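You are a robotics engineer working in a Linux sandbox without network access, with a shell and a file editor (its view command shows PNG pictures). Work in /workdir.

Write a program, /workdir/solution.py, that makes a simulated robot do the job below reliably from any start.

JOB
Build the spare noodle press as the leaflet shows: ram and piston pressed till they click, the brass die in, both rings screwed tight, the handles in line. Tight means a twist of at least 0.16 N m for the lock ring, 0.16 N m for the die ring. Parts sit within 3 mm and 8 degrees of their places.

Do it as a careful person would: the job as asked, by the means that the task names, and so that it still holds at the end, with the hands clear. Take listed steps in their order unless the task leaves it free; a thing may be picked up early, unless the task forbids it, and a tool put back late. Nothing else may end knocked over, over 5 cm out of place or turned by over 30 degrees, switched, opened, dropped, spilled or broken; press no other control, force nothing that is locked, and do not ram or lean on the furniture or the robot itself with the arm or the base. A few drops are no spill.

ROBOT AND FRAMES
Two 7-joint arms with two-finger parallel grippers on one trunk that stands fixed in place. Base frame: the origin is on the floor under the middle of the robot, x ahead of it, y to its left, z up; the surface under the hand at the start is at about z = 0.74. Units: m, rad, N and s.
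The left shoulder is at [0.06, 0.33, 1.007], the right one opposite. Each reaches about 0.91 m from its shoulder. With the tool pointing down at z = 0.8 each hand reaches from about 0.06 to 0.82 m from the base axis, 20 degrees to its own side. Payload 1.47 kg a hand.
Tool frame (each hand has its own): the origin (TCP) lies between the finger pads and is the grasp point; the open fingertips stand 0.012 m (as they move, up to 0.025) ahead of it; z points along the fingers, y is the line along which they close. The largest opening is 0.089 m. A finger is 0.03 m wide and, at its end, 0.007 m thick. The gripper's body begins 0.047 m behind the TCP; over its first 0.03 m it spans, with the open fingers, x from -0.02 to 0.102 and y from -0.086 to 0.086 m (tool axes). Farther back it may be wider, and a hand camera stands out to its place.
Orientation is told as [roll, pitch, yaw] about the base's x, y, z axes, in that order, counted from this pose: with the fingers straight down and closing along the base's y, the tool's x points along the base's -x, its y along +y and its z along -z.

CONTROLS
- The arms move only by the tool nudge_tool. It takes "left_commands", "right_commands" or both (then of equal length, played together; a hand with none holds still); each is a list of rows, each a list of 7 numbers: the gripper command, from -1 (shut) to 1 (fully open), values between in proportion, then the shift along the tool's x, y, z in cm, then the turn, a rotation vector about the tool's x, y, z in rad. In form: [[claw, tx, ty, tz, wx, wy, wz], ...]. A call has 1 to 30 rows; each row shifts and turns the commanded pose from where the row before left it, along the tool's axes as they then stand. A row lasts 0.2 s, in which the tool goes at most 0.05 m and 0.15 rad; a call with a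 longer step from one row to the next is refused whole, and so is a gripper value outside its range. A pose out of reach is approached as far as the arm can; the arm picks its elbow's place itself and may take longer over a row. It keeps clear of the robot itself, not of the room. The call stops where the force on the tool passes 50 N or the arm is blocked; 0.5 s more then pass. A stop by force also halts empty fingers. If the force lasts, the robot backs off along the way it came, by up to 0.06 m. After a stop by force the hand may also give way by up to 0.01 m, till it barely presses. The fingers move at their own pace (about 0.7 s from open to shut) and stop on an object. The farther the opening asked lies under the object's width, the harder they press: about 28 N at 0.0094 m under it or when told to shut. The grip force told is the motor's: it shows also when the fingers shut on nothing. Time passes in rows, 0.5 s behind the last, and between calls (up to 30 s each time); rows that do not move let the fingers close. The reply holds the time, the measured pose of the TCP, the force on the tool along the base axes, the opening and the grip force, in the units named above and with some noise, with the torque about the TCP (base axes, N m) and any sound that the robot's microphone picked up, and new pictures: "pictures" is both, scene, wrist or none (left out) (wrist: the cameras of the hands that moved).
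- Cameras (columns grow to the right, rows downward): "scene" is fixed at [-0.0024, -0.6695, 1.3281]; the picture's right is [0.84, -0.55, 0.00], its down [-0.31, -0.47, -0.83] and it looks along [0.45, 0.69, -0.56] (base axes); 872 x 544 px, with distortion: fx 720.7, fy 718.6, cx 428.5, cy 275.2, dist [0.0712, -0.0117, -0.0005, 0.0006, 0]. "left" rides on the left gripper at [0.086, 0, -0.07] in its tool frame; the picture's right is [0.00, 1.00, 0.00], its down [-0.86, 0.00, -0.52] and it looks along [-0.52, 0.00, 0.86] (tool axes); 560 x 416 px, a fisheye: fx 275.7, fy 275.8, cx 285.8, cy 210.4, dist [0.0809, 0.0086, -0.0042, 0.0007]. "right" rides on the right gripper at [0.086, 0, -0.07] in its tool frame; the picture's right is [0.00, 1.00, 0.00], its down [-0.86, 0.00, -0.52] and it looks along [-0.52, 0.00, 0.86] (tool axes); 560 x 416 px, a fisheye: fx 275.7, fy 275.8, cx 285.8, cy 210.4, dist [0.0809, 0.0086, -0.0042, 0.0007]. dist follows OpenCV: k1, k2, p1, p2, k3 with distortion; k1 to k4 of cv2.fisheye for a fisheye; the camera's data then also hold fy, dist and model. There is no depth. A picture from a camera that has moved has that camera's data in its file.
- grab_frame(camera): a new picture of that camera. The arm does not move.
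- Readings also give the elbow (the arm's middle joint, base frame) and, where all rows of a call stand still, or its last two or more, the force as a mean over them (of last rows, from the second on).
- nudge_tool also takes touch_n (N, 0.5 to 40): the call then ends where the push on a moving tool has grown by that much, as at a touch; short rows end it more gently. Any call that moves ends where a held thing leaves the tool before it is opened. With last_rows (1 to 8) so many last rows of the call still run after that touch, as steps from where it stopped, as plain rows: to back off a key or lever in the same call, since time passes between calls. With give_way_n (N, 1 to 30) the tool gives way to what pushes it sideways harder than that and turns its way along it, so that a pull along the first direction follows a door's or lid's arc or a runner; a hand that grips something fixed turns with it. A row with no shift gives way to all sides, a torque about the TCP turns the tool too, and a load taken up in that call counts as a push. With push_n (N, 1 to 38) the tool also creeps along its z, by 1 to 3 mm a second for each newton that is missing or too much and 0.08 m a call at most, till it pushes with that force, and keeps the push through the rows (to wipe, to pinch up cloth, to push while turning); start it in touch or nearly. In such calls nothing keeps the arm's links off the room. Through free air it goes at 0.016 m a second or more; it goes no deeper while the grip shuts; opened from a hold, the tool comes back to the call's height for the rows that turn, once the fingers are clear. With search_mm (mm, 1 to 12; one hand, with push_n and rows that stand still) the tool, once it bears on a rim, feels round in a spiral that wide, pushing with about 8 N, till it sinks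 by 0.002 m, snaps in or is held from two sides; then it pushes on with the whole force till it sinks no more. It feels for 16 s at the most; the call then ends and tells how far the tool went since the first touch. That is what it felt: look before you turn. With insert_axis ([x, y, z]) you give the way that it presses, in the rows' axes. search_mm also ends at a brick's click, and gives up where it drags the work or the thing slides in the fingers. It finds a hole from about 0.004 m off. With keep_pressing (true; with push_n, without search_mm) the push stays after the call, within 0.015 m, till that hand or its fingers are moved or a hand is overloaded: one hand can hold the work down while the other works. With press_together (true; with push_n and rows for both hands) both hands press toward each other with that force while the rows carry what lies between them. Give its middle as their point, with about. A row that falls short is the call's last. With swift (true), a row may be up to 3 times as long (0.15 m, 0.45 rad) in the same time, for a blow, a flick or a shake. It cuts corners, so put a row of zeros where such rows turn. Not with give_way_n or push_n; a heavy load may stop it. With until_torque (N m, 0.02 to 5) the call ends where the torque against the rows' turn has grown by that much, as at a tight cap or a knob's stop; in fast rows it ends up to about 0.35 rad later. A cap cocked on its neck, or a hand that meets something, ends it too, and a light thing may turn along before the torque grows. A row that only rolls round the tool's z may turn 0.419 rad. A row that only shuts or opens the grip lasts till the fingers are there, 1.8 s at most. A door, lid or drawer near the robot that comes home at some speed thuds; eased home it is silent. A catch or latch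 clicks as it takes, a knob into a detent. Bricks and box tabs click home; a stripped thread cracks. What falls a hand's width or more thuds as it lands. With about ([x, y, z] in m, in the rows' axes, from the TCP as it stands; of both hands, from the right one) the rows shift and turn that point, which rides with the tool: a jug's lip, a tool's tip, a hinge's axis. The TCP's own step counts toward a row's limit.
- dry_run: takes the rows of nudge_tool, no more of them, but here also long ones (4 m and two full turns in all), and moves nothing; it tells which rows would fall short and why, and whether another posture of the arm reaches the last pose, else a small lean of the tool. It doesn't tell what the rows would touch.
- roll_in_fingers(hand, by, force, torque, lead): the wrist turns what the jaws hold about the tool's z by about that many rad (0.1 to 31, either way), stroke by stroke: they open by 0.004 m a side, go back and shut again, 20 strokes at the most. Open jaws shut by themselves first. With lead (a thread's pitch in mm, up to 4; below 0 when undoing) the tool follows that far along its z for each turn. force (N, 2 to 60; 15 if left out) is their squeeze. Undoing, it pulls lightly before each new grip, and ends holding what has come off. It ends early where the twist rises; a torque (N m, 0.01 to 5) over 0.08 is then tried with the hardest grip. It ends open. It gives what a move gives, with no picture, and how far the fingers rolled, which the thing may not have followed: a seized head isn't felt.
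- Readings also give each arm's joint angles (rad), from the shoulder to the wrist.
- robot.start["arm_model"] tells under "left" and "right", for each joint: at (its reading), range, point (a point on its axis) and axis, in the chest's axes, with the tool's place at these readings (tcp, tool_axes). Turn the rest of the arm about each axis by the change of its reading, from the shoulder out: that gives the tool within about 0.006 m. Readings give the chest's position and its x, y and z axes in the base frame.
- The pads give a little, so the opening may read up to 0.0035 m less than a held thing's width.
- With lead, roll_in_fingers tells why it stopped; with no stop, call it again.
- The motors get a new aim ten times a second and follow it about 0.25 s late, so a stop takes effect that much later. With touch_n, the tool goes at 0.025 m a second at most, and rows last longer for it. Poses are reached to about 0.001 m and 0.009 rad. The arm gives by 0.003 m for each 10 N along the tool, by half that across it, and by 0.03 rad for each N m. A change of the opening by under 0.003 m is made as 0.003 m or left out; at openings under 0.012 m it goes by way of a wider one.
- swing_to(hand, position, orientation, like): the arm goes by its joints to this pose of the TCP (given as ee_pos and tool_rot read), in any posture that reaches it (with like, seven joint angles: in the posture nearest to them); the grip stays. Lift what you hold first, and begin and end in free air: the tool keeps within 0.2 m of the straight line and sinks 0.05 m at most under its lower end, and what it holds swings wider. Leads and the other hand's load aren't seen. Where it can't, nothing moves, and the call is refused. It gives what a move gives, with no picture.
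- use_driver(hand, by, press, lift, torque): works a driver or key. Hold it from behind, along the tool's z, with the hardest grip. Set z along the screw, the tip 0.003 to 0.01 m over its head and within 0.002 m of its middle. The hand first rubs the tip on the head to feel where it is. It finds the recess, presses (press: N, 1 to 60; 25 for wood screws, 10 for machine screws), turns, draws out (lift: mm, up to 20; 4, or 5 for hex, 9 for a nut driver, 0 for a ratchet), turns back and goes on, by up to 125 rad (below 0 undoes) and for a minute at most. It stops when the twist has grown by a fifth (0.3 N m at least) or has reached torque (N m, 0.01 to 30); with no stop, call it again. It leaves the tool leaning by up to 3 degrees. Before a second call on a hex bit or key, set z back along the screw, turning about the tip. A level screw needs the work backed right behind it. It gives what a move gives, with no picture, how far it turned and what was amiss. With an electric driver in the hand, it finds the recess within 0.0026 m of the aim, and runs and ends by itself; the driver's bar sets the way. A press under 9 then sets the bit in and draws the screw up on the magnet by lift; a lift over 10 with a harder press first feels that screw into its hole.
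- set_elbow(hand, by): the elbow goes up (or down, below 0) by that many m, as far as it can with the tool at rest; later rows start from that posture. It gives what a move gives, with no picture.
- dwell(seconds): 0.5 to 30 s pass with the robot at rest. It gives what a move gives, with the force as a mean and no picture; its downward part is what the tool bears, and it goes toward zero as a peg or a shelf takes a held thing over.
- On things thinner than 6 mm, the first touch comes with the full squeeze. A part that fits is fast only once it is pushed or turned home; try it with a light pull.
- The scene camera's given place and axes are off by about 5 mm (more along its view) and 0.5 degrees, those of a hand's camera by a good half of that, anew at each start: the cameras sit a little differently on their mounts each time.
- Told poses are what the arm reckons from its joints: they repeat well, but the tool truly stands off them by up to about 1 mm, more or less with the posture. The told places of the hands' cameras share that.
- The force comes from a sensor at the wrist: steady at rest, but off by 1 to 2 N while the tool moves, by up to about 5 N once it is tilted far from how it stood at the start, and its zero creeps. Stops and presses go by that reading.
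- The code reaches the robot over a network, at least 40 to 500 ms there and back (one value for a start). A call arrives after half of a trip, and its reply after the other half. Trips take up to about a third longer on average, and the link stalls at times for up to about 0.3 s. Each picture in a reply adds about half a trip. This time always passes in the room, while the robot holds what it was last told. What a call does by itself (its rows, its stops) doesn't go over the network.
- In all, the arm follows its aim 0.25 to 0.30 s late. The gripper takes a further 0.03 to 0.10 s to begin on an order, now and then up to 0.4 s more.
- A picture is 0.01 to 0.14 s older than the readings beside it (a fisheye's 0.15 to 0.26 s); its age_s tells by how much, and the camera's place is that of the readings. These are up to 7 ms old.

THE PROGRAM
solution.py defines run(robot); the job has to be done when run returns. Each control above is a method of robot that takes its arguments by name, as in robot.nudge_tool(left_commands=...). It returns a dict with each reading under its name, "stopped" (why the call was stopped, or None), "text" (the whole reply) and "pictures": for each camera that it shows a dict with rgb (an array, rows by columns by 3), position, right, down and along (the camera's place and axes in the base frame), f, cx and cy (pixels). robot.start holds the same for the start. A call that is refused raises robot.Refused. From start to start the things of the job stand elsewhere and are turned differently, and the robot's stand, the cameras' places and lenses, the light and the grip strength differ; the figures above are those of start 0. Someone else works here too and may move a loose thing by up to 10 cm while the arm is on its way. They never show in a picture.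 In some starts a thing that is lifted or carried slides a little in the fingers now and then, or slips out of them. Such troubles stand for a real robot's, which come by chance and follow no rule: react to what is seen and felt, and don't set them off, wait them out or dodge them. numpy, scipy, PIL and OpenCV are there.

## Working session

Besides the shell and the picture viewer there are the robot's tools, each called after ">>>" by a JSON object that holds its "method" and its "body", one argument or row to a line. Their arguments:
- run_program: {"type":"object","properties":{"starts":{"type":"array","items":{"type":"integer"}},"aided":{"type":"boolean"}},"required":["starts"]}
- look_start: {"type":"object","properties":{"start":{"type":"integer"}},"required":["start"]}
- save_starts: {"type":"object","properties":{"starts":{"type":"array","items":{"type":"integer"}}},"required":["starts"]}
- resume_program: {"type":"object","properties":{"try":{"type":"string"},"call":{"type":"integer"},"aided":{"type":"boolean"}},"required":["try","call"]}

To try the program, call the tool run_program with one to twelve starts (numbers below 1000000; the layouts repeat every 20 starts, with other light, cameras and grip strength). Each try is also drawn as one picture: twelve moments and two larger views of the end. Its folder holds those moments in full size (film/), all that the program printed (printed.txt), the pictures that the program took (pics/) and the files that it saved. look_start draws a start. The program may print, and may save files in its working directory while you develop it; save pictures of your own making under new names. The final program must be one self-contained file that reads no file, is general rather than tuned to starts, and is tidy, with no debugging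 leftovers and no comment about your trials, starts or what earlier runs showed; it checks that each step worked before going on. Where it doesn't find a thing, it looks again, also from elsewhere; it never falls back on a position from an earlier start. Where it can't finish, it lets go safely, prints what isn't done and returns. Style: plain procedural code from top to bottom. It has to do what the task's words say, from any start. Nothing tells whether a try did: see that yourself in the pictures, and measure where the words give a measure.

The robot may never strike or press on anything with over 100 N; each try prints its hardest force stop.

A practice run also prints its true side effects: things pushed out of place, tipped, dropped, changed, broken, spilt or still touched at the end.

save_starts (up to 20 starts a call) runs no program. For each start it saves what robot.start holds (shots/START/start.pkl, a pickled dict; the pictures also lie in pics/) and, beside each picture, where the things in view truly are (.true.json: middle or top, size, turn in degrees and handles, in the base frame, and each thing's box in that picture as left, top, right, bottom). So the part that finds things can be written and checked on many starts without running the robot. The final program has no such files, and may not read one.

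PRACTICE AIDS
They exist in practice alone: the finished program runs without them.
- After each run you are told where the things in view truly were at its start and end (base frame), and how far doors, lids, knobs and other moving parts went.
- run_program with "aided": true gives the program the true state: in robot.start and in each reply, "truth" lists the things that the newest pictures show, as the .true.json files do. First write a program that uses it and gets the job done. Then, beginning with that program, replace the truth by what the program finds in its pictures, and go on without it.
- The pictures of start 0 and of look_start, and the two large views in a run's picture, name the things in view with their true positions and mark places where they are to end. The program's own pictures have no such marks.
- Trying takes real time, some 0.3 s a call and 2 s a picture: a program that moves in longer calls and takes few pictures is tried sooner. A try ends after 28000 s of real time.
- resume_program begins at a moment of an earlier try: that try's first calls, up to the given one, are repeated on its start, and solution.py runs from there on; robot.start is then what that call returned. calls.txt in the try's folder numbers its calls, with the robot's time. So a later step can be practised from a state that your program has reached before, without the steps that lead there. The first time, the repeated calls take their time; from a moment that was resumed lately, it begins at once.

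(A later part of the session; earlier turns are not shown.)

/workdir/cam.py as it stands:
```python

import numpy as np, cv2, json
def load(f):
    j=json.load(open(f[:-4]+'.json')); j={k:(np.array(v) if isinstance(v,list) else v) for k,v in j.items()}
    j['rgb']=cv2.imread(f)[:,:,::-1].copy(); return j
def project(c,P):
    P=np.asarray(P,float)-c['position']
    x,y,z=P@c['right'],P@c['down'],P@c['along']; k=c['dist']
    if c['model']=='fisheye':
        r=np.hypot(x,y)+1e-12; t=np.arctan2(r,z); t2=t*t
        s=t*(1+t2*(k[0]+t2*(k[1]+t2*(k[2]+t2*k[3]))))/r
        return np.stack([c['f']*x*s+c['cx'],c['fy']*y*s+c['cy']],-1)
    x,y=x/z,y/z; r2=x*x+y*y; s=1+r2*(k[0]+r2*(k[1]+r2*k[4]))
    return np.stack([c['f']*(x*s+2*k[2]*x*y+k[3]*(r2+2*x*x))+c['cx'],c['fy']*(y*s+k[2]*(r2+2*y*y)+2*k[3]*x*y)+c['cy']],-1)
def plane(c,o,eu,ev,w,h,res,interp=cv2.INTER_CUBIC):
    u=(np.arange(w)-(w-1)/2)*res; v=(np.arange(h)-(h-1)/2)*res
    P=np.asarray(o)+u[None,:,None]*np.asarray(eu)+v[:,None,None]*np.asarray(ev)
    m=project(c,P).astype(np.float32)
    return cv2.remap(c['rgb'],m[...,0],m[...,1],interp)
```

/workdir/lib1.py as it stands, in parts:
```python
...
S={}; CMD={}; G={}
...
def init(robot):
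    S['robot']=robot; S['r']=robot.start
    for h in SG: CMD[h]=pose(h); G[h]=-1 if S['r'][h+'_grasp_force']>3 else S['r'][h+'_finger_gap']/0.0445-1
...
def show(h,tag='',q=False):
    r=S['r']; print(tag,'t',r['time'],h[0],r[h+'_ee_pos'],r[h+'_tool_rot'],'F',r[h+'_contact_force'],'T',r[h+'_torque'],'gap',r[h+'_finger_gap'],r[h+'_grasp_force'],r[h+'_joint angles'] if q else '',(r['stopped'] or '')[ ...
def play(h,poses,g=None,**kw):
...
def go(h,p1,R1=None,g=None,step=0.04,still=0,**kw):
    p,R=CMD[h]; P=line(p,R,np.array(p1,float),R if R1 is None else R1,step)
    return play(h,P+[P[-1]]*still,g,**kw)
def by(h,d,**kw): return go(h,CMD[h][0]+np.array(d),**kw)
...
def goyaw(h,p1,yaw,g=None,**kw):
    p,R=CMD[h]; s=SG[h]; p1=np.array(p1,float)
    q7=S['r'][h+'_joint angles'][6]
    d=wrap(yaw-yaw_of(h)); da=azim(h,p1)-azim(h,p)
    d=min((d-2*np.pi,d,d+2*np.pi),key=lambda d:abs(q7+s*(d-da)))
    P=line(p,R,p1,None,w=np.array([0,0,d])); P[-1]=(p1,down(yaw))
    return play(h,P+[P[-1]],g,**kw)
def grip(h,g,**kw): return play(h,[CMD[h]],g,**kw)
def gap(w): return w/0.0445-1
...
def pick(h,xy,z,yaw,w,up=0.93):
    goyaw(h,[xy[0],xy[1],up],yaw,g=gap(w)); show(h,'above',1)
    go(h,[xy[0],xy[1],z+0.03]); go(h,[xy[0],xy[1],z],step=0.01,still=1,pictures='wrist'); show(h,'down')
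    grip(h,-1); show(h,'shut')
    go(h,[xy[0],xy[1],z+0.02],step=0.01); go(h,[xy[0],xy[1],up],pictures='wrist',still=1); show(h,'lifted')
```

```bash
cd /workdir; python3 - <<'E'
from cam import *
import glob
fs=[f for f in sorted(glob.glob('runs/004_start0/pics/*.png')) if '000_' not in f]
o=[]
for f,c,y in((fs[6],[0.255,0.147,0.758],98),(fs[8],[0.356,-0.057,0.758],173)):
    a=np.radians(y); im=plane(load(f),c,[np.cos(a),np.sin(a),0],[np.sin(a),-np.cos(a),0],1401,451,0.0002)
    im=(255*(im/255.)**0.7).astype(np.uint8).copy()
    for x in range(0,1401,50): im[::4,x]=(255,255,0) if x==700 else (0,0,255)
    for x in range(25,451,50): im[x,::4]=(255,255,0) if x==225 else (0,0,255)
    o.append(im)
cv2.imwrite('pics/h.png',np.vstack(o)[:,:,::-1])
E
cat > body.py <<'E'
A=np.array([0.357,-0.057])
def truth(tag=''):
    r=S['robot'].grab_frame(camera='scene')
    print(tag,[(t['name'],t['centre'],t['yaw'],t['tilt'],t['foot_top_z']) for t in r['truth'] if np.hypot(*(np.array(t['centre'][:2])-A))<0.03])
def lower(h,z,f=4):
    for i in range(6):
        go(h,[*CMD[h][0][:2],z],step=0.004,touch_n=f); show(h,'touch')
        if not S['r']['stopped']: break
        if i>0 and abs(CMD[h][0][2]-z0)<0.001: break
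        z0=CMD[h][0][2]
def run(robot):
    init(robot)
    goyaw('left',[0.4,0.3,1.0],1.0)
    h='right'
    pick(h,[0.383,-0.202],0.846,0,0.06,up=0.99)
    goyaw(h,[*A,0.99],0.0,pictures='both'); show(h,'over',1)
    go(h,[*A,0.965],step=0.01,still=1,pictures='wrist'); show(h,'over')
    lower(h,0.86)
    grip(h,gap(0.06)); by(h,[0,0,0.06],pictures='both'); truth()
    goyaw(h,[0.4,-0.35,1.0],0)
    h='left'
    a=np.radians(98); u=np.array([np.cos(a),np.sin(a)])
    pick(h,np.array([0.255,0.147])-0.08*u,0.767,a,0.06,up=0.93); truth()
    a=np.radians(-7); u=np.array([np.cos(a),np.sin(a)])
    goyaw(h,[*(A-0.08*u),0.93],a,pictures='both'); show(h,'over',1)
    go(h,[*(A-0.08*u),0.897],step=0.01,still=1,pictures='both'); show(h,'over');truth()
    lower(h,0.785)
    grip(h,gap(0.06),pictures='both'); by(h,[0,0,0.15],pictures='both'); truth()
E
cat lib1.py body.py > solution.py
```

```text
(no output)
```

View /workdir/pics/h.png

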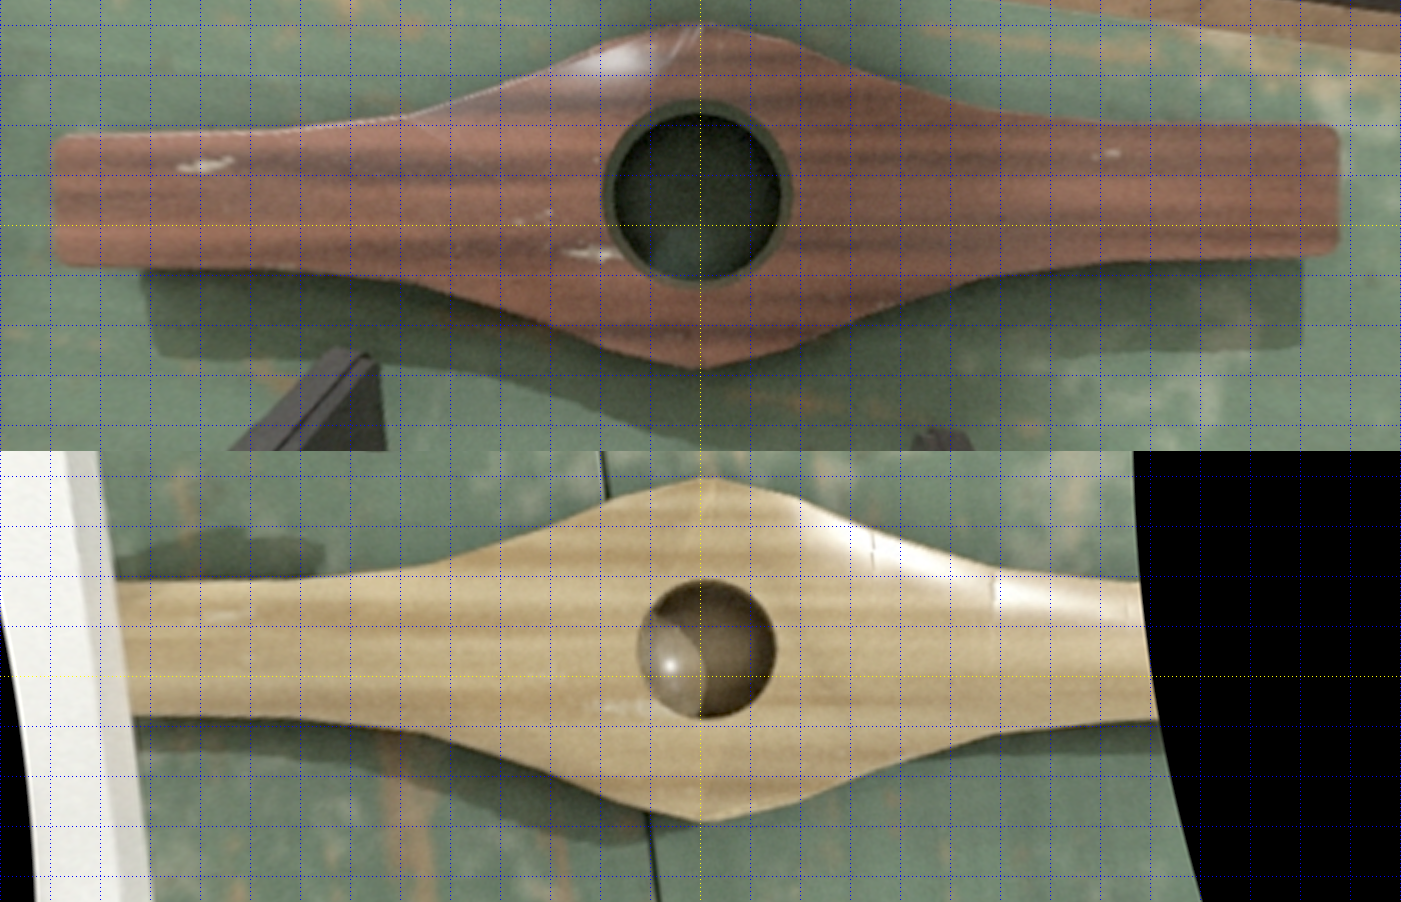

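>>> {"method": "resume_program", "body": {
  "try": "007_start0",
  "call": 71,
  "aided": true
}}

```text
start 0: the program ran to its end; ended at 157 s after 34 calls; force stops 0; side effects: none; picture: runs/008_start0/film.png
truly, at the start (base frame, m): pale wooden handle middle [0.356, -0.057, 0.749], turned 173.0 degrees; pipe barrel middle [0.383, -0.202, 0.792], turned -29.0 degrees; dark wooden handle middle [0.255, 0.147, 0.749], turned 98.0 degrees; ribbed sleeve middle [0.562, -0.142, 0.759], turned -156.0 degrees; brass noodle die middle [0.268, -0.254, 0.747], turned -145.0 degrees; wooden ram middle [0.48, 0.257, 0.754], turned -130.0 degrees; piston head middle [0.569, 0.254, 0.748], turned -175.0 degrees; lock ring middle [0.554, -0.021, 0.748], turned -175.0 degrees; die ring middle [0.447, 0.066, 0.751], turned 157.0 degrees; slotted ribbon die middle [0.34, -0.32, 0.747], turned -60.0 degrees; leaflet middle [0.735, 0.068, 0.873], turned -93.0 degrees
truly, at the end (base frame, m): pale wooden handle middle [0.352, -0.055, 0.749], turned 172.0 degrees; pipe barrel middle [0.353, -0.055, 0.81], turned -30.0 degrees; dark wooden handle middle [0.347, -0.055, 0.864], turned -5.0 degrees; ribbed sleeve middle [0.562, -0.142, 0.759], turned -156.0 degrees; brass noodle die middle [0.268, -0.254, 0.747], turned -145.0 degrees; piston head middle [0.352, -0.055, 0.846], turned 136.0 degrees; lock ring middle [0.554, -0.021, 0.748], turned -175.0 degrees; die ring middle [0.447, 0.066, 0.751], turned 157.0 degrees; slotted ribbon die middle [0.34, -0.32, 0.747], turned -60.0 degrees; pink mesh rack middle [0.335, -0.515, 0.75], turned -90.0 degrees; pink mesh rack middle [0.535, -0.585, 0.75], turned -70.0 degrees; bamboo spacer middle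 [0.28, -0.7, 0.757], turned -90.0 degrees
6 27.6   
lifted t 139.1 l [0.265, 0.0694, 0.9302] [0.002, 0.002, 1.705] F [-1.0, 0.4, -0.9] T [-0.14, -0.16, 0.0] gap 0.0316 27.8   
 [('pale wooden handle', [0.357, -0.057, 0.749], 173.0, 0, [0.74, 0.758]), ('pipe barrel', [0.357, -0.057, 0.81], -30.0, 0, [0.758, 0.862]), ('piston head', [0.357, -0.057, 0.846], 137.0, 0, [0.838, 0.854])]
over t 142.9 l [0.2757, -0.0462, 0.9303] [-0.004, 0.0, -0.127] F [-0.8, 0.3, -0.8] T [-0.02, -0.01, -0.01] gap 0.0316 27.4 [0.401, -0.098, 0.635, 2.241, 0.073, 0.979, -2.274]  
over t 144.7 l [0.2758, -0.046, 0.897] [-0.004, 0.0, -0.127] F [0.1, 0.3, -0.7] T [-0.03, 0.1, 0.0] gap 0.0316 27.5   
 [('pale wooden handle', [0.357, -0.057, 0.749], 173.0, 0, [0.74, 0.758]), ('pipe barrel', [0.357, -0.057, 0.81], -30.0, 0, [0.758, 0.862]), ('dark wooden handle', [0.354, -0.055, 0.879], -7.0, 0, [0.869, 0.888]), ('piston head', [0.357, -0.057, 0.846], 137.0, 0, [0.838, 0.854])]
touch t 147.3 l [0.276, -0.0461, 0.8701] [-0.002, -0.005, -0.127] F [-0.7, 0.7, -0.9] T [-0.08, -0.03, -0.01] gap 0.0316 28.0  stopped in row 9 (left hand): the force on the tool changed by as much as was asked; the c 
touch t 148.7 l [0.2762, -0.0458, 0.8638] [-0.001, -0.007, -0.129] F [-0.5, 0.5, -0.8] T [-0.04, 0.01, -0.01] gap 0.0316 27.6  stopped in row 4 (left hand): the force on the tool changed by as much as was asked; the c 
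touch t 149.9 l [0.2767, -0.0462, 0.8611] [-0.002, -0.002, -0.129] F [-0.6, 0.1, -0.7] T [-0.04, -0.02, -0.02] gap 0.0316 27.6  stopped in row 3 (left hand): the force on the tool changed by as much as was asked; the c 
touch t 151.2 l [0.2764, -0.046, 0.8588] [0.0, -0.005, -0.129] F [-0.5, 0.0, -0.4] T [-0.03, 0.0, -0.02] gap 0.0316 28.3  stopped in row 3 (left hand): the force on the tool changed by as much as was asked; the c 
touch t 152.4 l [0.2766, -0.046, 0.8565] [0.0, -0.002, -0.129] F [-0.5, 0.1, -0.7] T [0.0, 0.0, -0.01] gap 0.0316 28.0  stopped in row 3 (left hand): the force on the tool changed by as much as was asked; the c 
touch t 153.7 l [0.2765, -0.046, 0.8534] [0.004, -0.005, -0.125] F [-0.4, 0.3, -0.5] T [-0.01, 0.0, 0.01] gap 0.0316 27.6  stopped in row 3 (left hand): the force on the tool changed by as much as was asked; the c 
 [('pale wooden handle', [0.352, -0.055, 0.749], 172.0, 0, [0.74, 0.758]), ('pipe barrel', [0.353, -0.055, 0.81], -30.0, 0, [0.758, 0.862]), ('dark wooden handle', [0.347, -0.055, 0.864], -5.0, 28, [0.796, 0.933]), ('piston head', [0.352, -0.055, 0.846], 136.0, 0, [0.838, 0.854])]
```

```bash
cd /workdir; cat runs/008*/printed.txt | cut -c1-500 | head -16; tail -1 runs/008*/calls.txt
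```

```text
above t 107.6 r [0.3824, -0.2016, 0.9894] [-0.005, 0.002, 0.002] F [0.3, -0.1, -0.2] T [0.01, 0.02, 0.01] gap 0.0601 0.1 [1.033, -0.515, -0.555, 2.382, -0.283, 1.225, -2.505]  
down t 110.2 r [0.3832, -0.2022, 0.846] [-0.005, 0.002, 0.0] F [0.0, 0.1, -0.2] T [-0.01, -0.01, 0.0] gap 0.0601 0.1   
shut t 112.0 r [0.3832, -0.2023, 0.8462] [-0.005, 0.002, 0.0] F [0.0, 0.1, -0.2] T [-0.02, -0.01, -0.01] gap 0.0374 27.8   
lifted t 114.7 r [0.3828, -0.2015, 0.9898] [-0.005, 0.002, 0.0] F [-0.1, 0.2, -0.8] T [-0.02, -0.02, -0.01] gap 0.0374 28.0   
over t 116.5 r [0.3567, -0.0565, 0.9895] [-0.002, 0.0, 0.0] F [0.0, 0.0, -1.0] T [-0.01, 0.0, -0.01] gap 0.0374 28.0 [1.187, -0.257, -0.405, 2.22, -0.112, 1.161, -2.302]  
over t 118.1 r [0.3562, -0.0567, 0.9648] [-0.002, 0.0, 0.0] F [0.2, 0.0, -0.6] T [0.0, 0.0, 0.01] gap 0.0374 27.7   
touch t 124.2 r [0.3569, -0.0565, 0.8639] [-0.002, 0.0, 0.0] F [0.1, 0.1, 0.4] T [-0.01, 0.0, 0.0] gap 0.0374 27.6  stopped in row 27 (right hand): the force on the tool changed by as much as was asked; the 
touch t 125.3 r [0.3569, -0.0565, 0.8639] [-0.002, -0.002, 0.0] F [-0.2, -0.3, 0.7] T [-0.03, -0.01, 0.0] gap 0.0374 28.0  stopped in row 1 (right hand): the force on the tool changed by as much as was asked; the  
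 [('pale wooden handle', [0.357, -0.057, 0.749], 173.0, 0, [0.74, 0.758]), ('pipe barrel', [0.357, -0.057, 0.81], -30.0, 0, [0.758, 0.862]), ('wooden ram', [0.357, -0.057, 0.796], 87.0, 0, [0.746, 0.846]), ('piston head', [0.357, -0.057, 0.846], 137.0, 0, [0.838, 0.854])]
above t 132.3 l [0.2651, 0.0687, 0.9298] [0.002, -0.002, 1.705] F [-0.4, 0.6, 0.5] T [-0.09, -0.06, -0.01] gap 0.0605 0.1 [0.195, -0.543, 0.654, 2.552, 0.368, 1.068, -0.843]  
down t 135.2 l [0.2652, 0.0692, 0.7671] [0.004, -0.002, 1.705] F [-0.2, 0.2, 0.2] T [-0.04, -0.04, 0.0] gap 0.0605 0.1   
shut t 136.5 l [0.2653, 0.0693, 0.7672] [0.004, -0.002, 1.705] F [-0.4, 0.5, 0.8] T [0.0, -0.06, 0.0] gap 0.0316 27.6   
lifted t 139.1 l [0.265, 0.0694, 0.9302] [0.002, 0.002, 1.705] F [-1.0, 0.4, -0.9] T [-0.14, -0.16, 0.0] gap 0.0316 27.8   
 [('pale wooden handle', [0.357, -0.057, 0.749], 173.0, 0, [0.74, 0.758]), ('pipe barrel', [0.357, -0.057, 0.81], -30.0, 0, [0.758, 0.862]), ('piston head', [0.357, -0.057, 0.846], 137.0, 0, [0.838, 0.854])]
over t 142.9 l [0.2757, -0.0462, 0.9303] [-0.004, 0.0, -0.127] F [-0.8, 0.3, -0.8] T [-0.02, -0.01, -0.01] gap 0.0316 27.4 [0.401, -0.098, 0.635, 2.241, 0.073, 0.979, -2.274]  
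over t 144.7 l [0.2758, -0.046, 0.897] [-0.004, 0.0, -0.127] F [0.1, 0.3, -0.7] T [-0.03, 0.1, 0.0] gap 0.0316 27.5   
105 156.6 s grab_frame
```

```bash
cd /workdir; ls runs/008_start0/pics/*.png | tr '\n' ' '; cat > mont.py <<'E'
import sys,cv2,numpy as np
# mont.py out cols files...
cols=int(sys.argv[2]); ims=[]
for f in sys.argv[3:]:
    i=cv2.imread(f); 
    if i.shape[1]!=560: i=cv2.resize(i,(666,416))[:,53:613]
    i=(255*(i/255.)**0.75).astype(np.uint8).copy(); cv2.putText(i,f.split('/')[-1],(5,14),0,0.5,(0,255,255),1); ims.append(i)
while len(ims)%cols: ims.append(ims[0]*0)
cv2.imwrite(sys.argv[1],np.vstack([np.hstack(ims[k:k+cols]) for k in range(0,len(ims),cols)]))
E
python3 mont.py pics/a.png 3 $(ls runs/008_start0/pics/*{left,right}.png | sort | grep -v 000_ | tail -12)
```

```text
runs/008_start0/pics/091_left.png runs/008_start0/pics/091_scene.png runs/008_start0/pics/096_right.png runs/008_start0/pics/099_right.png runs/008_start0/pics/101_right.png runs/008_start0/pics/101_scene.png runs/008_start0/pics/102_right.png runs/008_start0/pics/107_right.png runs/008_start0/pics/107_scene.png runs/008_start0/pics/108_scene.png runs/008_start0/pics/112_left.png runs/008_start0/pics/116_left.png runs/008_start0/pics/117_scene.png runs/008_start0/pics/118_left.png runs/008_start0/pics/118_scene.png runs/008_start0/pics/119_left.png runs/008_start0/pics/119_scene.png runs/008_start0/pics/120_scene.png runs/008_start0/pics/128_left.png runs/008_start0/pics/128_scene.png runs/008_start0/pics/129_left.png runs/008_start0/pics/129_scene.png runs/008_start0/pics/130_scene.png 
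```

View /workdir/pics/a.png

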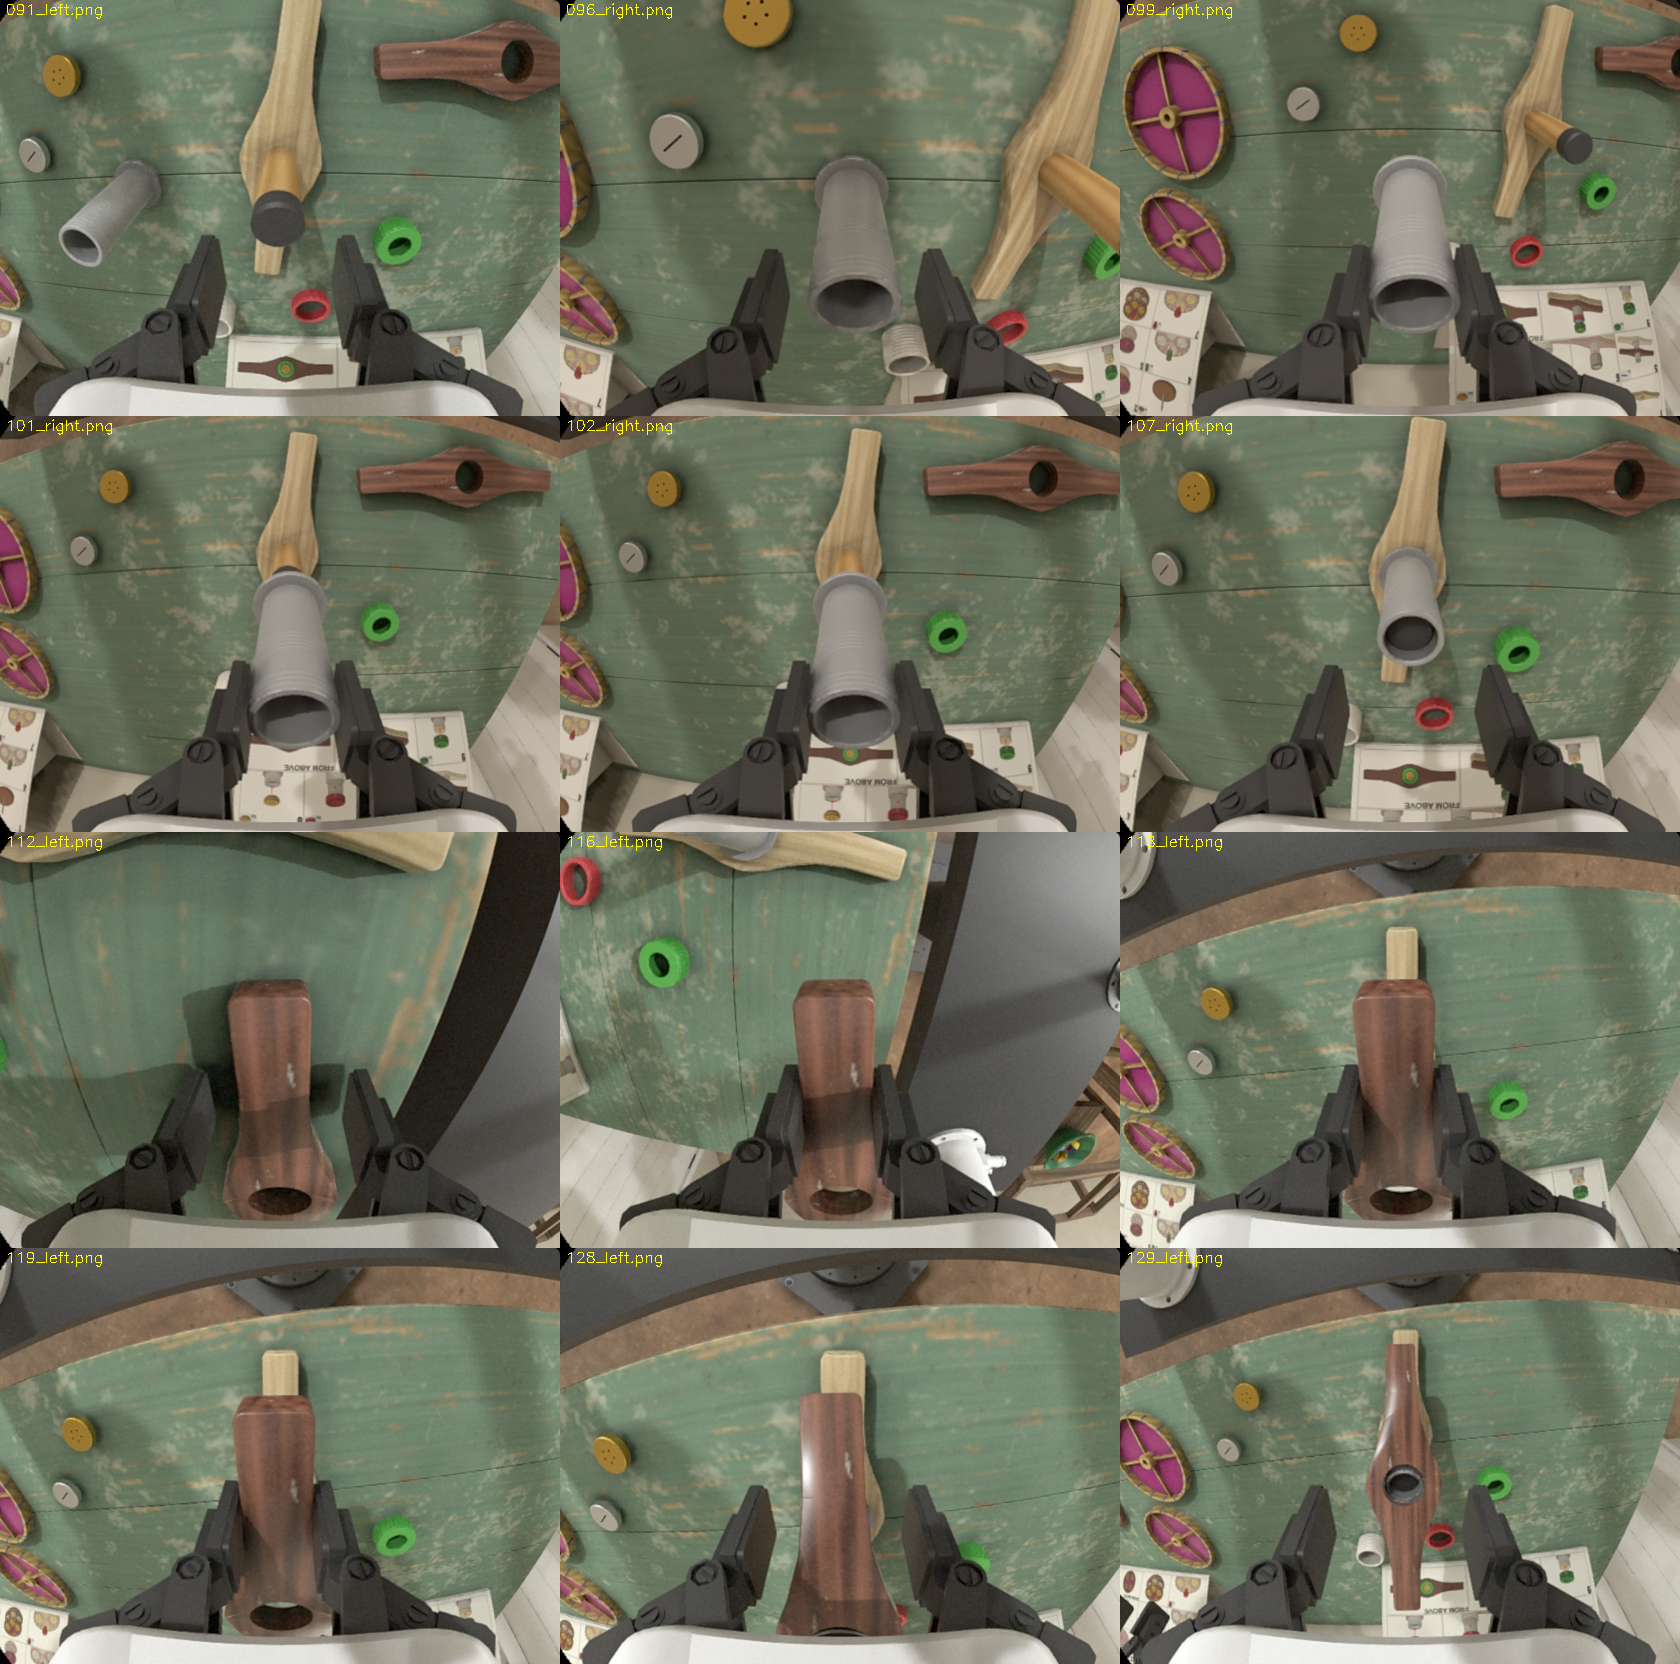

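```bash
cd /workdir; awk '$2>124 && $2<134' runs/008_start0/calls.txt; cat >> lib1.py <<'E'
A=np.array([0.357,-0.057])
def truth(tag=''):
    r=S['robot'].grab_frame(camera='scene')
    print(tag,[(t['name'][:9],t['centre'],t['yaw'],t['tilt'],t['foot_top_z']) for t in r['truth'] if np.hypot(*(np.array(t['centre'][:2])-A))<0.03])
def lower(h,z,f=4):
    for i in range(6):
        go(h,[*CMD[h][0][:2],z],step=0.004,touch_n=f); show(h,'touch')
        if not S['r']['stopped']: break
        if i>0 and abs(CMD[h][0][2]-z0)<0.001: break
        z0=CMD[h][0][2]
E
cat > body.py <<'E'
def run(robot):
    init(robot)
    h='left'
    a=np.radians(98)
    pick(h,np.array([0.255,0.147]),0.765,a,0.089,up=0.93); truth()
    a=np.radians(-7)
    goyaw(h,[*A,0.93],a,pictures='both'); show(h,'over',1)
    go(h,[*A,0.897],step=0.01,still=1,pictures='both'); show(h,'over');truth()
    lower(h,0.80); truth()
    by(h,[0,0,0.002],pictures='both')
    grip(h,1,pictures='both'); show(h,'open'); by(h,[0,0,0.15],pictures='both'); truth()
    goyaw(h,[0.4,0.3,1.0],1.0)
    h='right'
    pick(h,[0.562,-0.142],0.785,-0.3,0.07,up=0.94)
    goyaw(h,[*A,0.94],0,pictures='both'); show(h,'over',1)
    go(h,[*A,0.915],step=0.01,still=1,pictures='both'); show(h,'over')
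    lower(h,0.80); truth()
    grip(h,gap(0.06)); by(h,[0,0,0.12],pictures='both'); truth()
    pick(h,[0.554,-0.021],0.765,-0.3,0.07,up=0.92)
    goyaw(h,[*A,0.92],0,pictures='both'); show(h,'over',1)
    go(h,[*A,0.897],step=0.01,still=1,pictures='both'); show(h,'over')
    lower(h,0.80); truth()
E
cat lib1.py body.py > solution.py
```

```text
81 124.2 s nudge_tool
82 125.3 s nudge_tool
83 126.3 s nudge_tool
84 127.3 s nudge_tool
85 127.5 s grab_frame
86 130.0 s nudge_tool
87 132.3 s nudge_tool
88 133.8 s nudge_tool
```

>>> {"method": "resume_program", "body": {
  "try": "008_start0",
  "call": 86,
  "aided": true
}}

```text
start 0: the program ran to its end; ended at 198 s after 43 calls; force stops 0; side effects: np lock is still touched; picture: runs/009_start0/film.png
truly, at the start (base frame, m): pale wooden handle middle [0.356, -0.057, 0.749], turned 173.0 degrees; pipe barrel middle [0.383, -0.202, 0.792], turned -29.0 degrees; dark wooden handle middle [0.255, 0.147, 0.749], turned 98.0 degrees; ribbed sleeve middle [0.562, -0.142, 0.759], turned -156.0 degrees; brass noodle die middle [0.268, -0.254, 0.747], turned -145.0 degrees; wooden ram middle [0.48, 0.257, 0.754], turned -130.0 degrees; piston head middle [0.569, 0.254, 0.748], turned -175.0 degrees; lock ring middle [0.554, -0.021, 0.748], turned -175.0 degrees; die ring middle [0.447, 0.066, 0.751], turned 157.0 degrees; slotted ribbon die middle [0.34, -0.32, 0.747], turned -60.0 degrees; leaflet middle [0.735, 0.068, 0.873], turned -93.0 degrees
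truly, at the end (base frame, m): pale wooden handle middle [0.357, -0.057, 0.749], turned 173.0 degrees; pipe barrel middle [0.357, -0.057, 0.81], turned -30.0 degrees; dark wooden handle middle [0.357, -0.057, 0.773], turned -7.0 degrees; ribbed sleeve middle [0.357, -0.057, 0.801], turned -139.0 degrees; brass noodle die middle [0.268, -0.254, 0.747], turned -145.0 degrees; piston head middle [0.357, -0.057, 0.846], turned 137.0 degrees; lock ring middle [0.357, -0.057, 0.834], turned -158.0 degrees; die ring middle [0.447, 0.066, 0.751], turned 157.0 degrees; slotted ribbon die middle [0.34, -0.32, 0.747], turned -60.0 degrees; leaflet middle [0.735, 0.068, 0.873], turned -93.0 degrees
d; the 
touch t 177.8 r [0.3574, -0.0563, 0.8264] [-0.004, 0.0, -0.003] F [0.1, 0.1, 0.5] T [0.01, 0.02, 0.01] gap 0.046 28.3  stopped in row 2 (right hand): the force on the tool changed by as much as was asked; the  
 [('pale wood', [0.357, -0.057, 0.749], 173.0, 0, [0.74, 0.758]), ('pipe barr', [0.357, -0.057, 0.81], -30.0, 0, [0.758, 0.862]), ('dark wood', [0.357, -0.057, 0.773], -6.0, 0, [0.764, 0.782]), ('ribbed sl', [0.357, -0.057, 0.801], -139.0, 0, [0.782, 0.82]), ('piston he', [0.357, -0.057, 0.846], 137.0, 0, [0.838, 0.854])]
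 [('pale wood', [0.357, -0.057, 0.749], 173.0, 0, [0.74, 0.758]), ('pipe barr', [0.357, -0.057, 0.81], -30.0, 0, [0.758, 0.862]), ('dark wood', [0.357, -0.057, 0.773], -6.0, 0, [0.764, 0.782]), ('ribbed sl', [0.357, -0.057, 0.801], -139.0, 0, [0.782, 0.82]), ('piston he', [0.357, -0.057, 0.846], 137.0, 0, [0.838, 0.854])]
above t 182.7 r [0.5544, -0.0217, 0.9193] [0.004, 0.005, -0.293] F [-0.1, 0.1, -0.3] T [-0.02, -0.03, 0.0] gap 0.0694 0.0 [1.033, 0.483, -0.59, 1.62, 0.295, 1.129, -2.478]  
down t 185.5 r [0.554, -0.021, 0.7653] [0.003, 0.004, -0.302] F [0.0, 0.0, -0.2] T [0.0, 0.0, 0.0] gap 0.0694 0.0   
shut t 187.3 r [0.5538, -0.0209, 0.765] [0.003, 0.004, -0.302] F [-0.1, -0.1, -0.3] T [0.0, -0.01, 0.0] gap 0.0488 27.6   
lifted t 189.9 r [0.554, -0.0216, 0.9206] [0.003, 0.004, -0.302] F [0.0, 0.0, -0.7] T [-0.01, -0.03, 0.0] gap 0.0488 28.5   
over t 192.0 r [0.3561, -0.0577, 0.9199] [0.002, 0.0, 0.002] F [0.3, 0.0, -0.4] T [0.0, 0.03, 0.01] gap 0.0488 28.3 [1.3, -0.194, -0.539, 2.361, -0.12, 0.949, -2.304]  
over t 193.6 r [0.3567, -0.0576, 0.8971] [0.002, 0.0, 0.0] F [0.2, -0.1, -0.4] T [0.02, 0.01, 0.0] gap 0.0488 28.0   
touch t 197.0 r [0.3578, -0.0571, 0.8511] [0.004, 0.0, 0.0] F [0.0, -0.2, 0.4] T [0.02, 0.0, 0.0] gap 0.0488 27.7  stopped in row 14 (right hand): the force on the tool changed by as much as was asked; the 
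touch t 198.1 r [0.3577, -0.0573, 0.8511] [0.002, 0.0, 0.0] F [-0.4, -0.8, 0.6] T [0.01, -0.01, 0.0] gap 0.0488 27.9  stopped in row 2 (right hand): the force on the tool changed by as much as was asked; the  
 [('pale wood', [0.357, -0.057, 0.749], 173.0, 0, [0.74, 0.758]), ('pipe barr', [0.357, -0.057, 0.81], -30.0, 0, [0.758, 0.862]), ('dark wood', [0.357, -0.057, 0.773], -7.0, 0, [0.764, 0.782]), ('ribbed sl', [0.357, -0.057, 0.801], -139.0, 0, [0.782, 0.82]), ('piston he', [0.357, -0.057, 0.846], 137.0, 0, [0.838, 0.854]), ('lock ring', [0.357, -0.057, 0.834], -158.0, 0, [0.826, 0.842])]
```

```bash
cd /workdir; cat runs/009*/printed.txt | cut -c1-400 | head -22; tail -1 runs/009*/calls.txt
```

```text
above t 132.0 l [0.2548, 0.1478, 0.9299] [-0.005, 0.0, 1.711] F [-0.8, 0.6, 0.4] T [-0.08, -0.11, -0.01] gap 0.0889 0.1 [0.187, -0.806, 0.511, 2.735, 0.391, 1.169, -1.031]  
down t 134.8 l [0.2557, 0.1471, 0.7646] [0.0, -0.002, 1.71] F [-0.6, 0.2, 0.3] T [-0.04, -0.09, 0.0] gap 0.0889 0.2   
shut t 136.6 l [0.2554, 0.1473, 0.7647] [0.002, -0.002, 1.71] F [-0.8, 0.2, 0.4] T [-0.09, -0.15, 0.0] gap 0.0659 27.9   
lifted t 139.3 l [0.2549, 0.1477, 0.9305] [0.002, -0.002, 1.71] F [-0.5, 0.3, -0.9] T [-0.05, -0.08, 0.0] gap 0.0659 28.2   
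 [('pale wood', [0.357, -0.057, 0.749], 173.0, 0, [0.74, 0.758]), ('pipe barr', [0.357, -0.057, 0.81], -30.0, 0, [0.758, 0.862]), ('wooden ra', [0.357, -0.057, 0.796], 87.0, 0, [0.746, 0.846]), ('piston he', [0.357, -0.057, 0.846], 137.0, 0, [0.838, 0.854])]
over t 143.1 l [0.3571, -0.057, 0.9301] [-0.002, -0.003, -0.122] F [-0.7, 0.4, -0.9] T [-0.06, -0.11, 0.0] gap 0.0659 27.7 [0.356, 0.113, 0.579, 2.037, -0.075, 1.007, -2.29]  
over t 144.8 l [0.3567, -0.0566, 0.8973] [-0.002, -0.003, -0.12] F [-0.5, 0.6, -0.6] T [-0.09, -0.07, 0.0] gap 0.0659 27.7   
 [('pale wood', [0.357, -0.057, 0.749], 173.0, 0, [0.74, 0.758]), ('pipe barr', [0.357, -0.057, 0.81], -30.0, 0, [0.758, 0.862]), ('dark wood', [0.357, -0.056, 0.882], -6.0, 0, [0.872, 0.891]), ('wooden ra', [0.357, -0.057, 0.796], 87.0, 0, [0.746, 0.846]), ('piston he', [0.357, -0.057, 0.846], 137.0, 0, [0.838, 0.854])]
touch t 150.3 l [0.3569, -0.0567, 0.8155] [-0.002, -0.003, -0.12] F [-0.2, -0.1, 0.7] T [0.03, -0.03, -0.01] gap 0.0659 27.2  stopped in row 23 (left hand): the force on the tool changed by as much as was asked; the  
touch t 151.3 l [0.3572, -0.0572, 0.8155] [-0.002, -0.003, -0.12] F [-0.3, 0.3, 0.7] T [-0.01, -0.03, 0.0] gap 0.0659 27.9  stopped in row 2 (left hand): the force on the tool changed by as much as was asked; the c 
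 [('pale wood', [0.357, -0.057, 0.749], 173.0, 0, [0.74, 0.758]), ('pipe barr', [0.357, -0.057, 0.81], -30.0, 0, [0.758, 0.862]), ('dark wood', [0.357, -0.057, 0.8], -6.0, 0, [0.79, 0.809]), ('wooden ra', [0.357, -0.057, 0.796], 87.0, 0, [0.746, 0.846]), ('piston he', [0.357, -0.057, 0.846], 137.0, 0, [0.838, 0.854])]
open t 153.4 l [0.3572, -0.0573, 0.8172] [-0.002, -0.003, -0.12] F [-0.1, 0.0, 0.1] T [-0.01, -0.02, 0.0] gap 0.0889 0.1   
 [('pale wood', [0.357, -0.057, 0.749], 173.0, 0, [0.74, 0.758]), ('pipe barr', [0.357, -0.057, 0.81], -30.0, 0, [0.758, 0.862]), ('dark wood', [0.357, -0.057, 0.773], -6.0, 0, [0.764, 0.782]), ('wooden ra', [0.357, -0.057, 0.796], 87.0, 0, [0.746, 0.846]), ('piston he', [0.357, -0.057, 0.846], 137.0, 0, [0.838, 0.854])]
above t 160.4 r [0.562, -0.1416, 0.9387] [0.003, 0.002, -0.302] F [-0.1, 0.0, -0.2] T [0.0, -0.04, -0.01] gap 0.0698 0.0 [0.983, 0.307, -0.702, 1.815, 0.227, 1.098, -2.639]  
down t 163.2 r [0.5619, -0.1425, 0.7842] [-0.002, 0.002, -0.302] F [0.1, 0.0, -0.1] T [-0.01, 0.0, 0.0] gap 0.0698 0.1   
shut t 165.0 r [0.5618, -0.1423, 0.7844] [0.0, 0.002, -0.302] F [0.1, 0.0, -0.2] T [0.0, 0.0, 0.0] gap 0.046 27.5   
lifted t 167.7 r [0.5618, -0.1422, 0.9392] [-0.002, 0.002, -0.302] F [0.2, 0.1, -0.5] T [-0.03, 0.01, 0.0] gap 0.046 27.9   
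over t 169.7 r [0.3573, -0.0566, 0.9391] [-0.004, 0.0, -0.002] F [0.3, 0.1, -0.4] T [-0.01, 0.03, 0.0] gap 0.046 27.9 [1.304, -0.216, -0.532, 2.321, -0.131, 1.014, -2.288]  
over t 171.2 r [0.3573, -0.0568, 0.9148] [-0.004, 0.0, -0.003] F [0.2, 0.0, -0.3] T [0.0, 0.01, 0.01] gap 0.046 27.7   
touch t 176.7 r [0.3572, -0.0564, 0.8265] [-0.004, 0.0, -0.003] F [-0.1, 0.2, 0.0] T [0.0, -0.04, 0.01] gap 0.046 27.6  stopped in row 24 (right hand): the force on the tool changed by as much as was asked; the 
touch t 177.8 r [0.3574, -0.0563, 0.8264] [-0.004, 0.0, -0.003] F [0.1, 0.1, 0.5] T [0.01, 0.02, 0.01] gap 0.046 28.3  stopped in row 2 (right hand): the force on the tool changed by as much as was asked; the  
 [('pale wood', [0.357, -0.057, 0.749], 173.0, 0, [0.74, 0.758]), ('pipe barr', [0.357, -0.057, 0.81], -30.0, 0, [0.758, 0.862]), ('dark wood', [0.357, -0.057, 0.773], -6.0, 0, [0.764, 0.782]), ('ribbed sl', [0.357, -0.057, 0.801], -139.0, 0, [0.782, 0.82]), ('piston he', [0.357, -0.057, 0.846], 137.0, 0, [0.838, 0.854])]
129 198.2 s grab_frame
```

```bash
cd /workdir; cat > body.py <<'E'
def turn(h,a,step=0.2,dz=0,**kw):
    p,R=CMD[h]; n=int(np.ceil(abs(a)/step))
    return play(h,[(p+np.array([0,0,dz*i/n]),R@Rot.from_rotvec([0,0,a*i/n]).as_matrix()) for i in range(1,n+1)]+[(p+np.array([0,0,dz]),R@Rot.from_rotvec([0,0,a]).as_matrix())]*2,**kw)
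def run(robot):
    init(robot)
    h='right'
    for i in range(5):
        turn(h,0.9,push_n=4); show(h,'turn'); truth()
    print(S['r']['text'])
E
cat lib1.py body.py > solution.py
```

```text
(no output)
```

>>> {"method": "resume_program", "body": {
  "try": "009_start0",
  "call": 129,
  "aided": true
}}

```text
start 0: the program ran to its end; ended at 209 s after 10 calls; force stops 0; side effects: np lock is still touched; picture: runs/010_start0/film.png
truly, at the start (base frame, m): pale wooden handle middle [0.356, -0.057, 0.749], turned 173.0 degrees; pipe barrel middle [0.383, -0.202, 0.792], turned -29.0 degrees; dark wooden handle middle [0.255, 0.147, 0.749], turned 98.0 degrees; ribbed sleeve middle [0.562, -0.142, 0.759], turned -156.0 degrees; brass noodle die middle [0.268, -0.254, 0.747], turned -145.0 degrees; wooden ram middle [0.48, 0.257, 0.754], turned -130.0 degrees; piston head middle [0.569, 0.254, 0.748], turned -175.0 degrees; lock ring middle [0.554, -0.021, 0.748], turned -175.0 degrees; die ring middle [0.447, 0.066, 0.751], turned 157.0 degrees; slotted ribbon die middle [0.34, -0.32, 0.747], turned -60.0 degrees; leaflet middle [0.735, 0.068, 0.873], turned -93.0 degrees
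truly, at the end (base frame, m): pale wooden handle middle [0.357, -0.057, 0.749], turned 173.0 degrees; pipe barrel middle [0.358, -0.057, 0.81], turned -42.0 degrees; dark wooden handle middle [0.358, -0.057, 0.773], turned -19.0 degrees; ribbed sleeve middle [0.358, -0.057, 0.801], turned -151.0 degrees; brass noodle die middle [0.268, -0.254, 0.747], turned -145.0 degrees; piston head middle [0.357, -0.057, 0.846], turned 137.0 degrees; lock ring middle [0.358, -0.057, 0.832], turned -56.0 degrees; die ring middle [0.447, 0.066, 0.751], turned 157.0 degrees; slotted ribbon die middle [0.34, -0.32, 0.747], turned -60.0 degrees; leaflet middle [0.735, 0.068, 0.873], turned -93.0 degrees
7, 0.846], 137.0, 0, [0.838, 0.854]), ('lock ring', [0.358, -0.057, 0.833], 99.0, 0, [0.825, 0.841])]
turn t 204.6 r [0.3577, -0.0567, 0.8498] [0.002, 0.007, -2.7] F [1.0, -0.6, 3.2] T [-0.11, 0.0, 0.01] gap 0.0488 27.7   
 [('pale wood', [0.357, -0.057, 0.749], 173.0, 0, [0.74, 0.758]), ('pipe barr', [0.358, -0.057, 0.81], -42.0, 0, [0.758, 0.862]), ('dark wood', [0.358, -0.057, 0.773], -18.0, 0, [0.764, 0.782]), ('ribbed sl', [0.358, -0.057, 0.801], -150.0, 0, [0.782, 0.82]), ('piston he', [0.357, -0.057, 0.846], 137.0, 0, [0.838, 0.854]), ('lock ring', [0.358, -0.057, 0.833], 47.0, 0, [0.825, 0.841])]
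turn t 206.8 r [0.3577, -0.0568, 0.8495] [-0.002, -0.001, 2.681] F [-0.4, -0.4, 5.9] T [-0.21, 0.13, -0.01] gap 0.0488 28.0   
 [('pale wood', [0.357, -0.057, 0.749], 173.0, 0, [0.74, 0.758]), ('pipe barr', [0.358, -0.057, 0.81], -42.0, 0, [0.758, 0.862]), ('dark wood', [0.357, -0.056, 0.773], -18.0, 0, [0.764, 0.782]), ('ribbed sl', [0.357, -0.057, 0.801], -150.0, 0, [0.782, 0.82]), ('piston he', [0.357, -0.057, 0.846], 137.0, 0, [0.838, 0.854]), ('lock ring', [0.358, -0.057, 0.832], -4.0, 0, [0.824, 0.841])]
turn t 208.9 r [0.3577, -0.0569, 0.8491] [-0.002, -0.002, 1.784] F [1.1, -0.8, 3.4] T [-0.09, 0.06, 0.02] gap 0.0488 27.9   
 [('pale wood', [0.357, -0.057, 0.749], 173.0, 0, [0.74, 0.758]), ('pipe barr', [0.358, -0.057, 0.81], -42.0, 0, [0.758, 0.862]), ('dark wood', [0.358, -0.057, 0.773], -19.0, 0, [0.764, 0.782]), ('ribbed sl', [0.358, -0.057, 0.801], -151.0, 0, [0.782, 0.82]), ('piston he', [0.357, -0.057, 0.846], 137.0, 0, [0.838, 0.854]), ('lock ring', [0.358, -0.057, 0.832], -56.0, 0, [0.824, 0.84])]
time: 208.9
left_ee_pos: [0.4009, 0.2997, 1.0009]
left_tool_rot: [0.0, 0.0, 0.997]
left_contact_force: [-0.4, 0.0, 0.5]
left_mean force: [-0.24, 0.16, 0.48]
left_torque: [0.0, -0.06, 0.0]
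left_finger_gap: 0.0889
left_grasp_force: 0.1
left_joint angles: [-0.084, -0.463, 0.147, 2.379, 0.07, 1.22, -2.122]
left_elbow: [-0.023, 0.315, 1.2921]
right_ee_pos: [0.3577, -0.0569, 0.8491]
right_tool_rot: [-0.002, -0.002, 1.784]
right_contact_force: [1.1, -0.8, 3.4]
right_mean force: [1.13, -0.83, 3.41]
right_torque: [-0.09, 0.06, 0.02]
right_finger_gap: 0.0488
right_grasp_force: 27.9
right_joint angles: [1.026, -0.033, -0.284, 2.452, -0.012, 0.721, 2.108]
right_elbow: [0.0938, -0.3031, 1.3021]
right joints allow a turn about the tool's z of: [0.873, -5.061]
chest position: [0.0001, 0.0, 1.0069]
chest axes: [[1.0, 0.0, 0.0], [0.0, 1.0, 0.0], [0.0, 0.0, 1.0]]
```

```bash
cd /workdir; cat runs/010*/printed.txt | cut -c1-500 | head -8; tail -1 runs/010*/calls.txt
```

```text
turn t 200.3 r [0.3575, -0.0571, 0.8508] [0.005, 0.0, -0.9] F [0.9, -1.0, 3.1] T [-0.07, 0.01, 0.01] gap 0.0488 28.2   
 [('pale wood', [0.357, -0.057, 0.749], 173.0, 0, [0.74, 0.758]), ('pipe barr', [0.358, -0.057, 0.81], -35.0, 0, [0.758, 0.862]), ('dark wood', [0.358, -0.057, 0.773], -11.0, 0, [0.764, 0.782]), ('ribbed sl', [0.358, -0.057, 0.801], -144.0, 0, [0.782, 0.82]), ('piston he', [0.357, -0.057, 0.846], 137.0, 0, [0.838, 0.854]), ('lock ring', [0.358, -0.057, 0.834], 150.0, 0, [0.826, 0.842])]
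turn t 202.4 r [0.3578, -0.0566, 0.8502] [0.002, 0.005, -1.801] F [-0.9, -0.1, 3.7] T [-0.04, -0.05, 0.0] gap 0.0488 27.6   
 [('pale wood', [0.357, -0.057, 0.749], 173.0, 0, [0.74, 0.758]), ('pipe barr', [0.358, -0.057, 0.81], -40.0, 0, [0.758, 0.862]), ('dark wood', [0.358, -0.057, 0.773], -17.0, 0, [0.764, 0.782]), ('ribbed sl', [0.358, -0.057, 0.801], -149.0, 0, [0.782, 0.82]), ('piston he', [0.357, -0.057, 0.846], 137.0, 0, [0.838, 0.854]), ('lock ring', [0.358, -0.057, 0.833], 99.0, 0, [0.825, 0.841])]
turn t 204.6 r [0.3577, -0.0567, 0.8498] [0.002, 0.007, -2.7] F [1.0, -0.6, 3.2] T [-0.11, 0.0, 0.01] gap 0.0488 27.7   
 [('pale wood', [0.357, -0.057, 0.749], 173.0, 0, [0.74, 0.758]), ('pipe barr', [0.358, -0.057, 0.81], -42.0, 0, [0.758, 0.862]), ('dark wood', [0.358, -0.057, 0.773], -18.0, 0, [0.764, 0.782]), ('ribbed sl', [0.358, -0.057, 0.801], -150.0, 0, [0.782, 0.82]), ('piston he', [0.357, -0.057, 0.846], 137.0, 0, [0.838, 0.854]), ('lock ring', [0.358, -0.057, 0.833], 47.0, 0, [0.825, 0.841])]
turn t 206.8 r [0.3577, -0.0568, 0.8495] [-0.002, -0.001, 2.681] F [-0.4, -0.4, 5.9] T [-0.21, 0.13, -0.01] gap 0.0488 28.0   
 [('pale wood', [0.357, -0.057, 0.749], 173.0, 0, [0.74, 0.758]), ('pipe barr', [0.358, -0.057, 0.81], -42.0, 0, [0.758, 0.862]), ('dark wood', [0.357, -0.056, 0.773], -18.0, 0, [0.764, 0.782]), ('ribbed sl', [0.357, -0.057, 0.801], -150.0, 0, [0.782, 0.82]), ('piston he', [0.357, -0.057, 0.846], 137.0, 0, [0.838, 0.854]), ('lock ring', [0.358, -0.057, 0.832], -4.0, 0, [0.824, 0.841])]
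139 209.0 s grab_frame
```

```bash
cd /workdir; cat >> lib1.py <<'E'
def turn(h,a,step=0.2,dz=0,still=2,**kw):
    p,R=CMD[h]; n=int(np.ceil(abs(a)/step))
    return play(h,[(p+np.array([0,0,dz*i/n]),R@Rot.from_rotvec([0,0,a*i/n]).as_matrix()) for i in range(1,n+1)]+[(p+np.array([0,0,dz]),R@Rot.from_rotvec([0,0,a]).as_matrix())]*still,**kw)
def tr(tag=''):
    r=S['robot'].grab_frame(camera='scene')
    print('     ',tag,' '.join('%s %s/%.0f/%d'%(t['name'][:6],[round(1000*v) for v in t['centre']],t['yaw'],t['tilt']) for t in r['truth'] if np.hypot(*(np.array(t['centre'][:2])-A))<0.03))
E
cat > body.py <<'E'
def run(robot):
    init(robot)
    h='right'
    for k in range(3):
        grip(h,gap(0.06)); by(h,[0,0,0.002]); turn(h,-4.5,0.4); by(h,[0,0,-0.001]); grip(h,-1); show(h,'regrip')
        for i in range(3):
            turn(h,1.5,push_n=4 if k<2 else 18); show(h,'turn'); tr()
E
cat lib1.py body.py > solution.py
```

```text
(no output)
```

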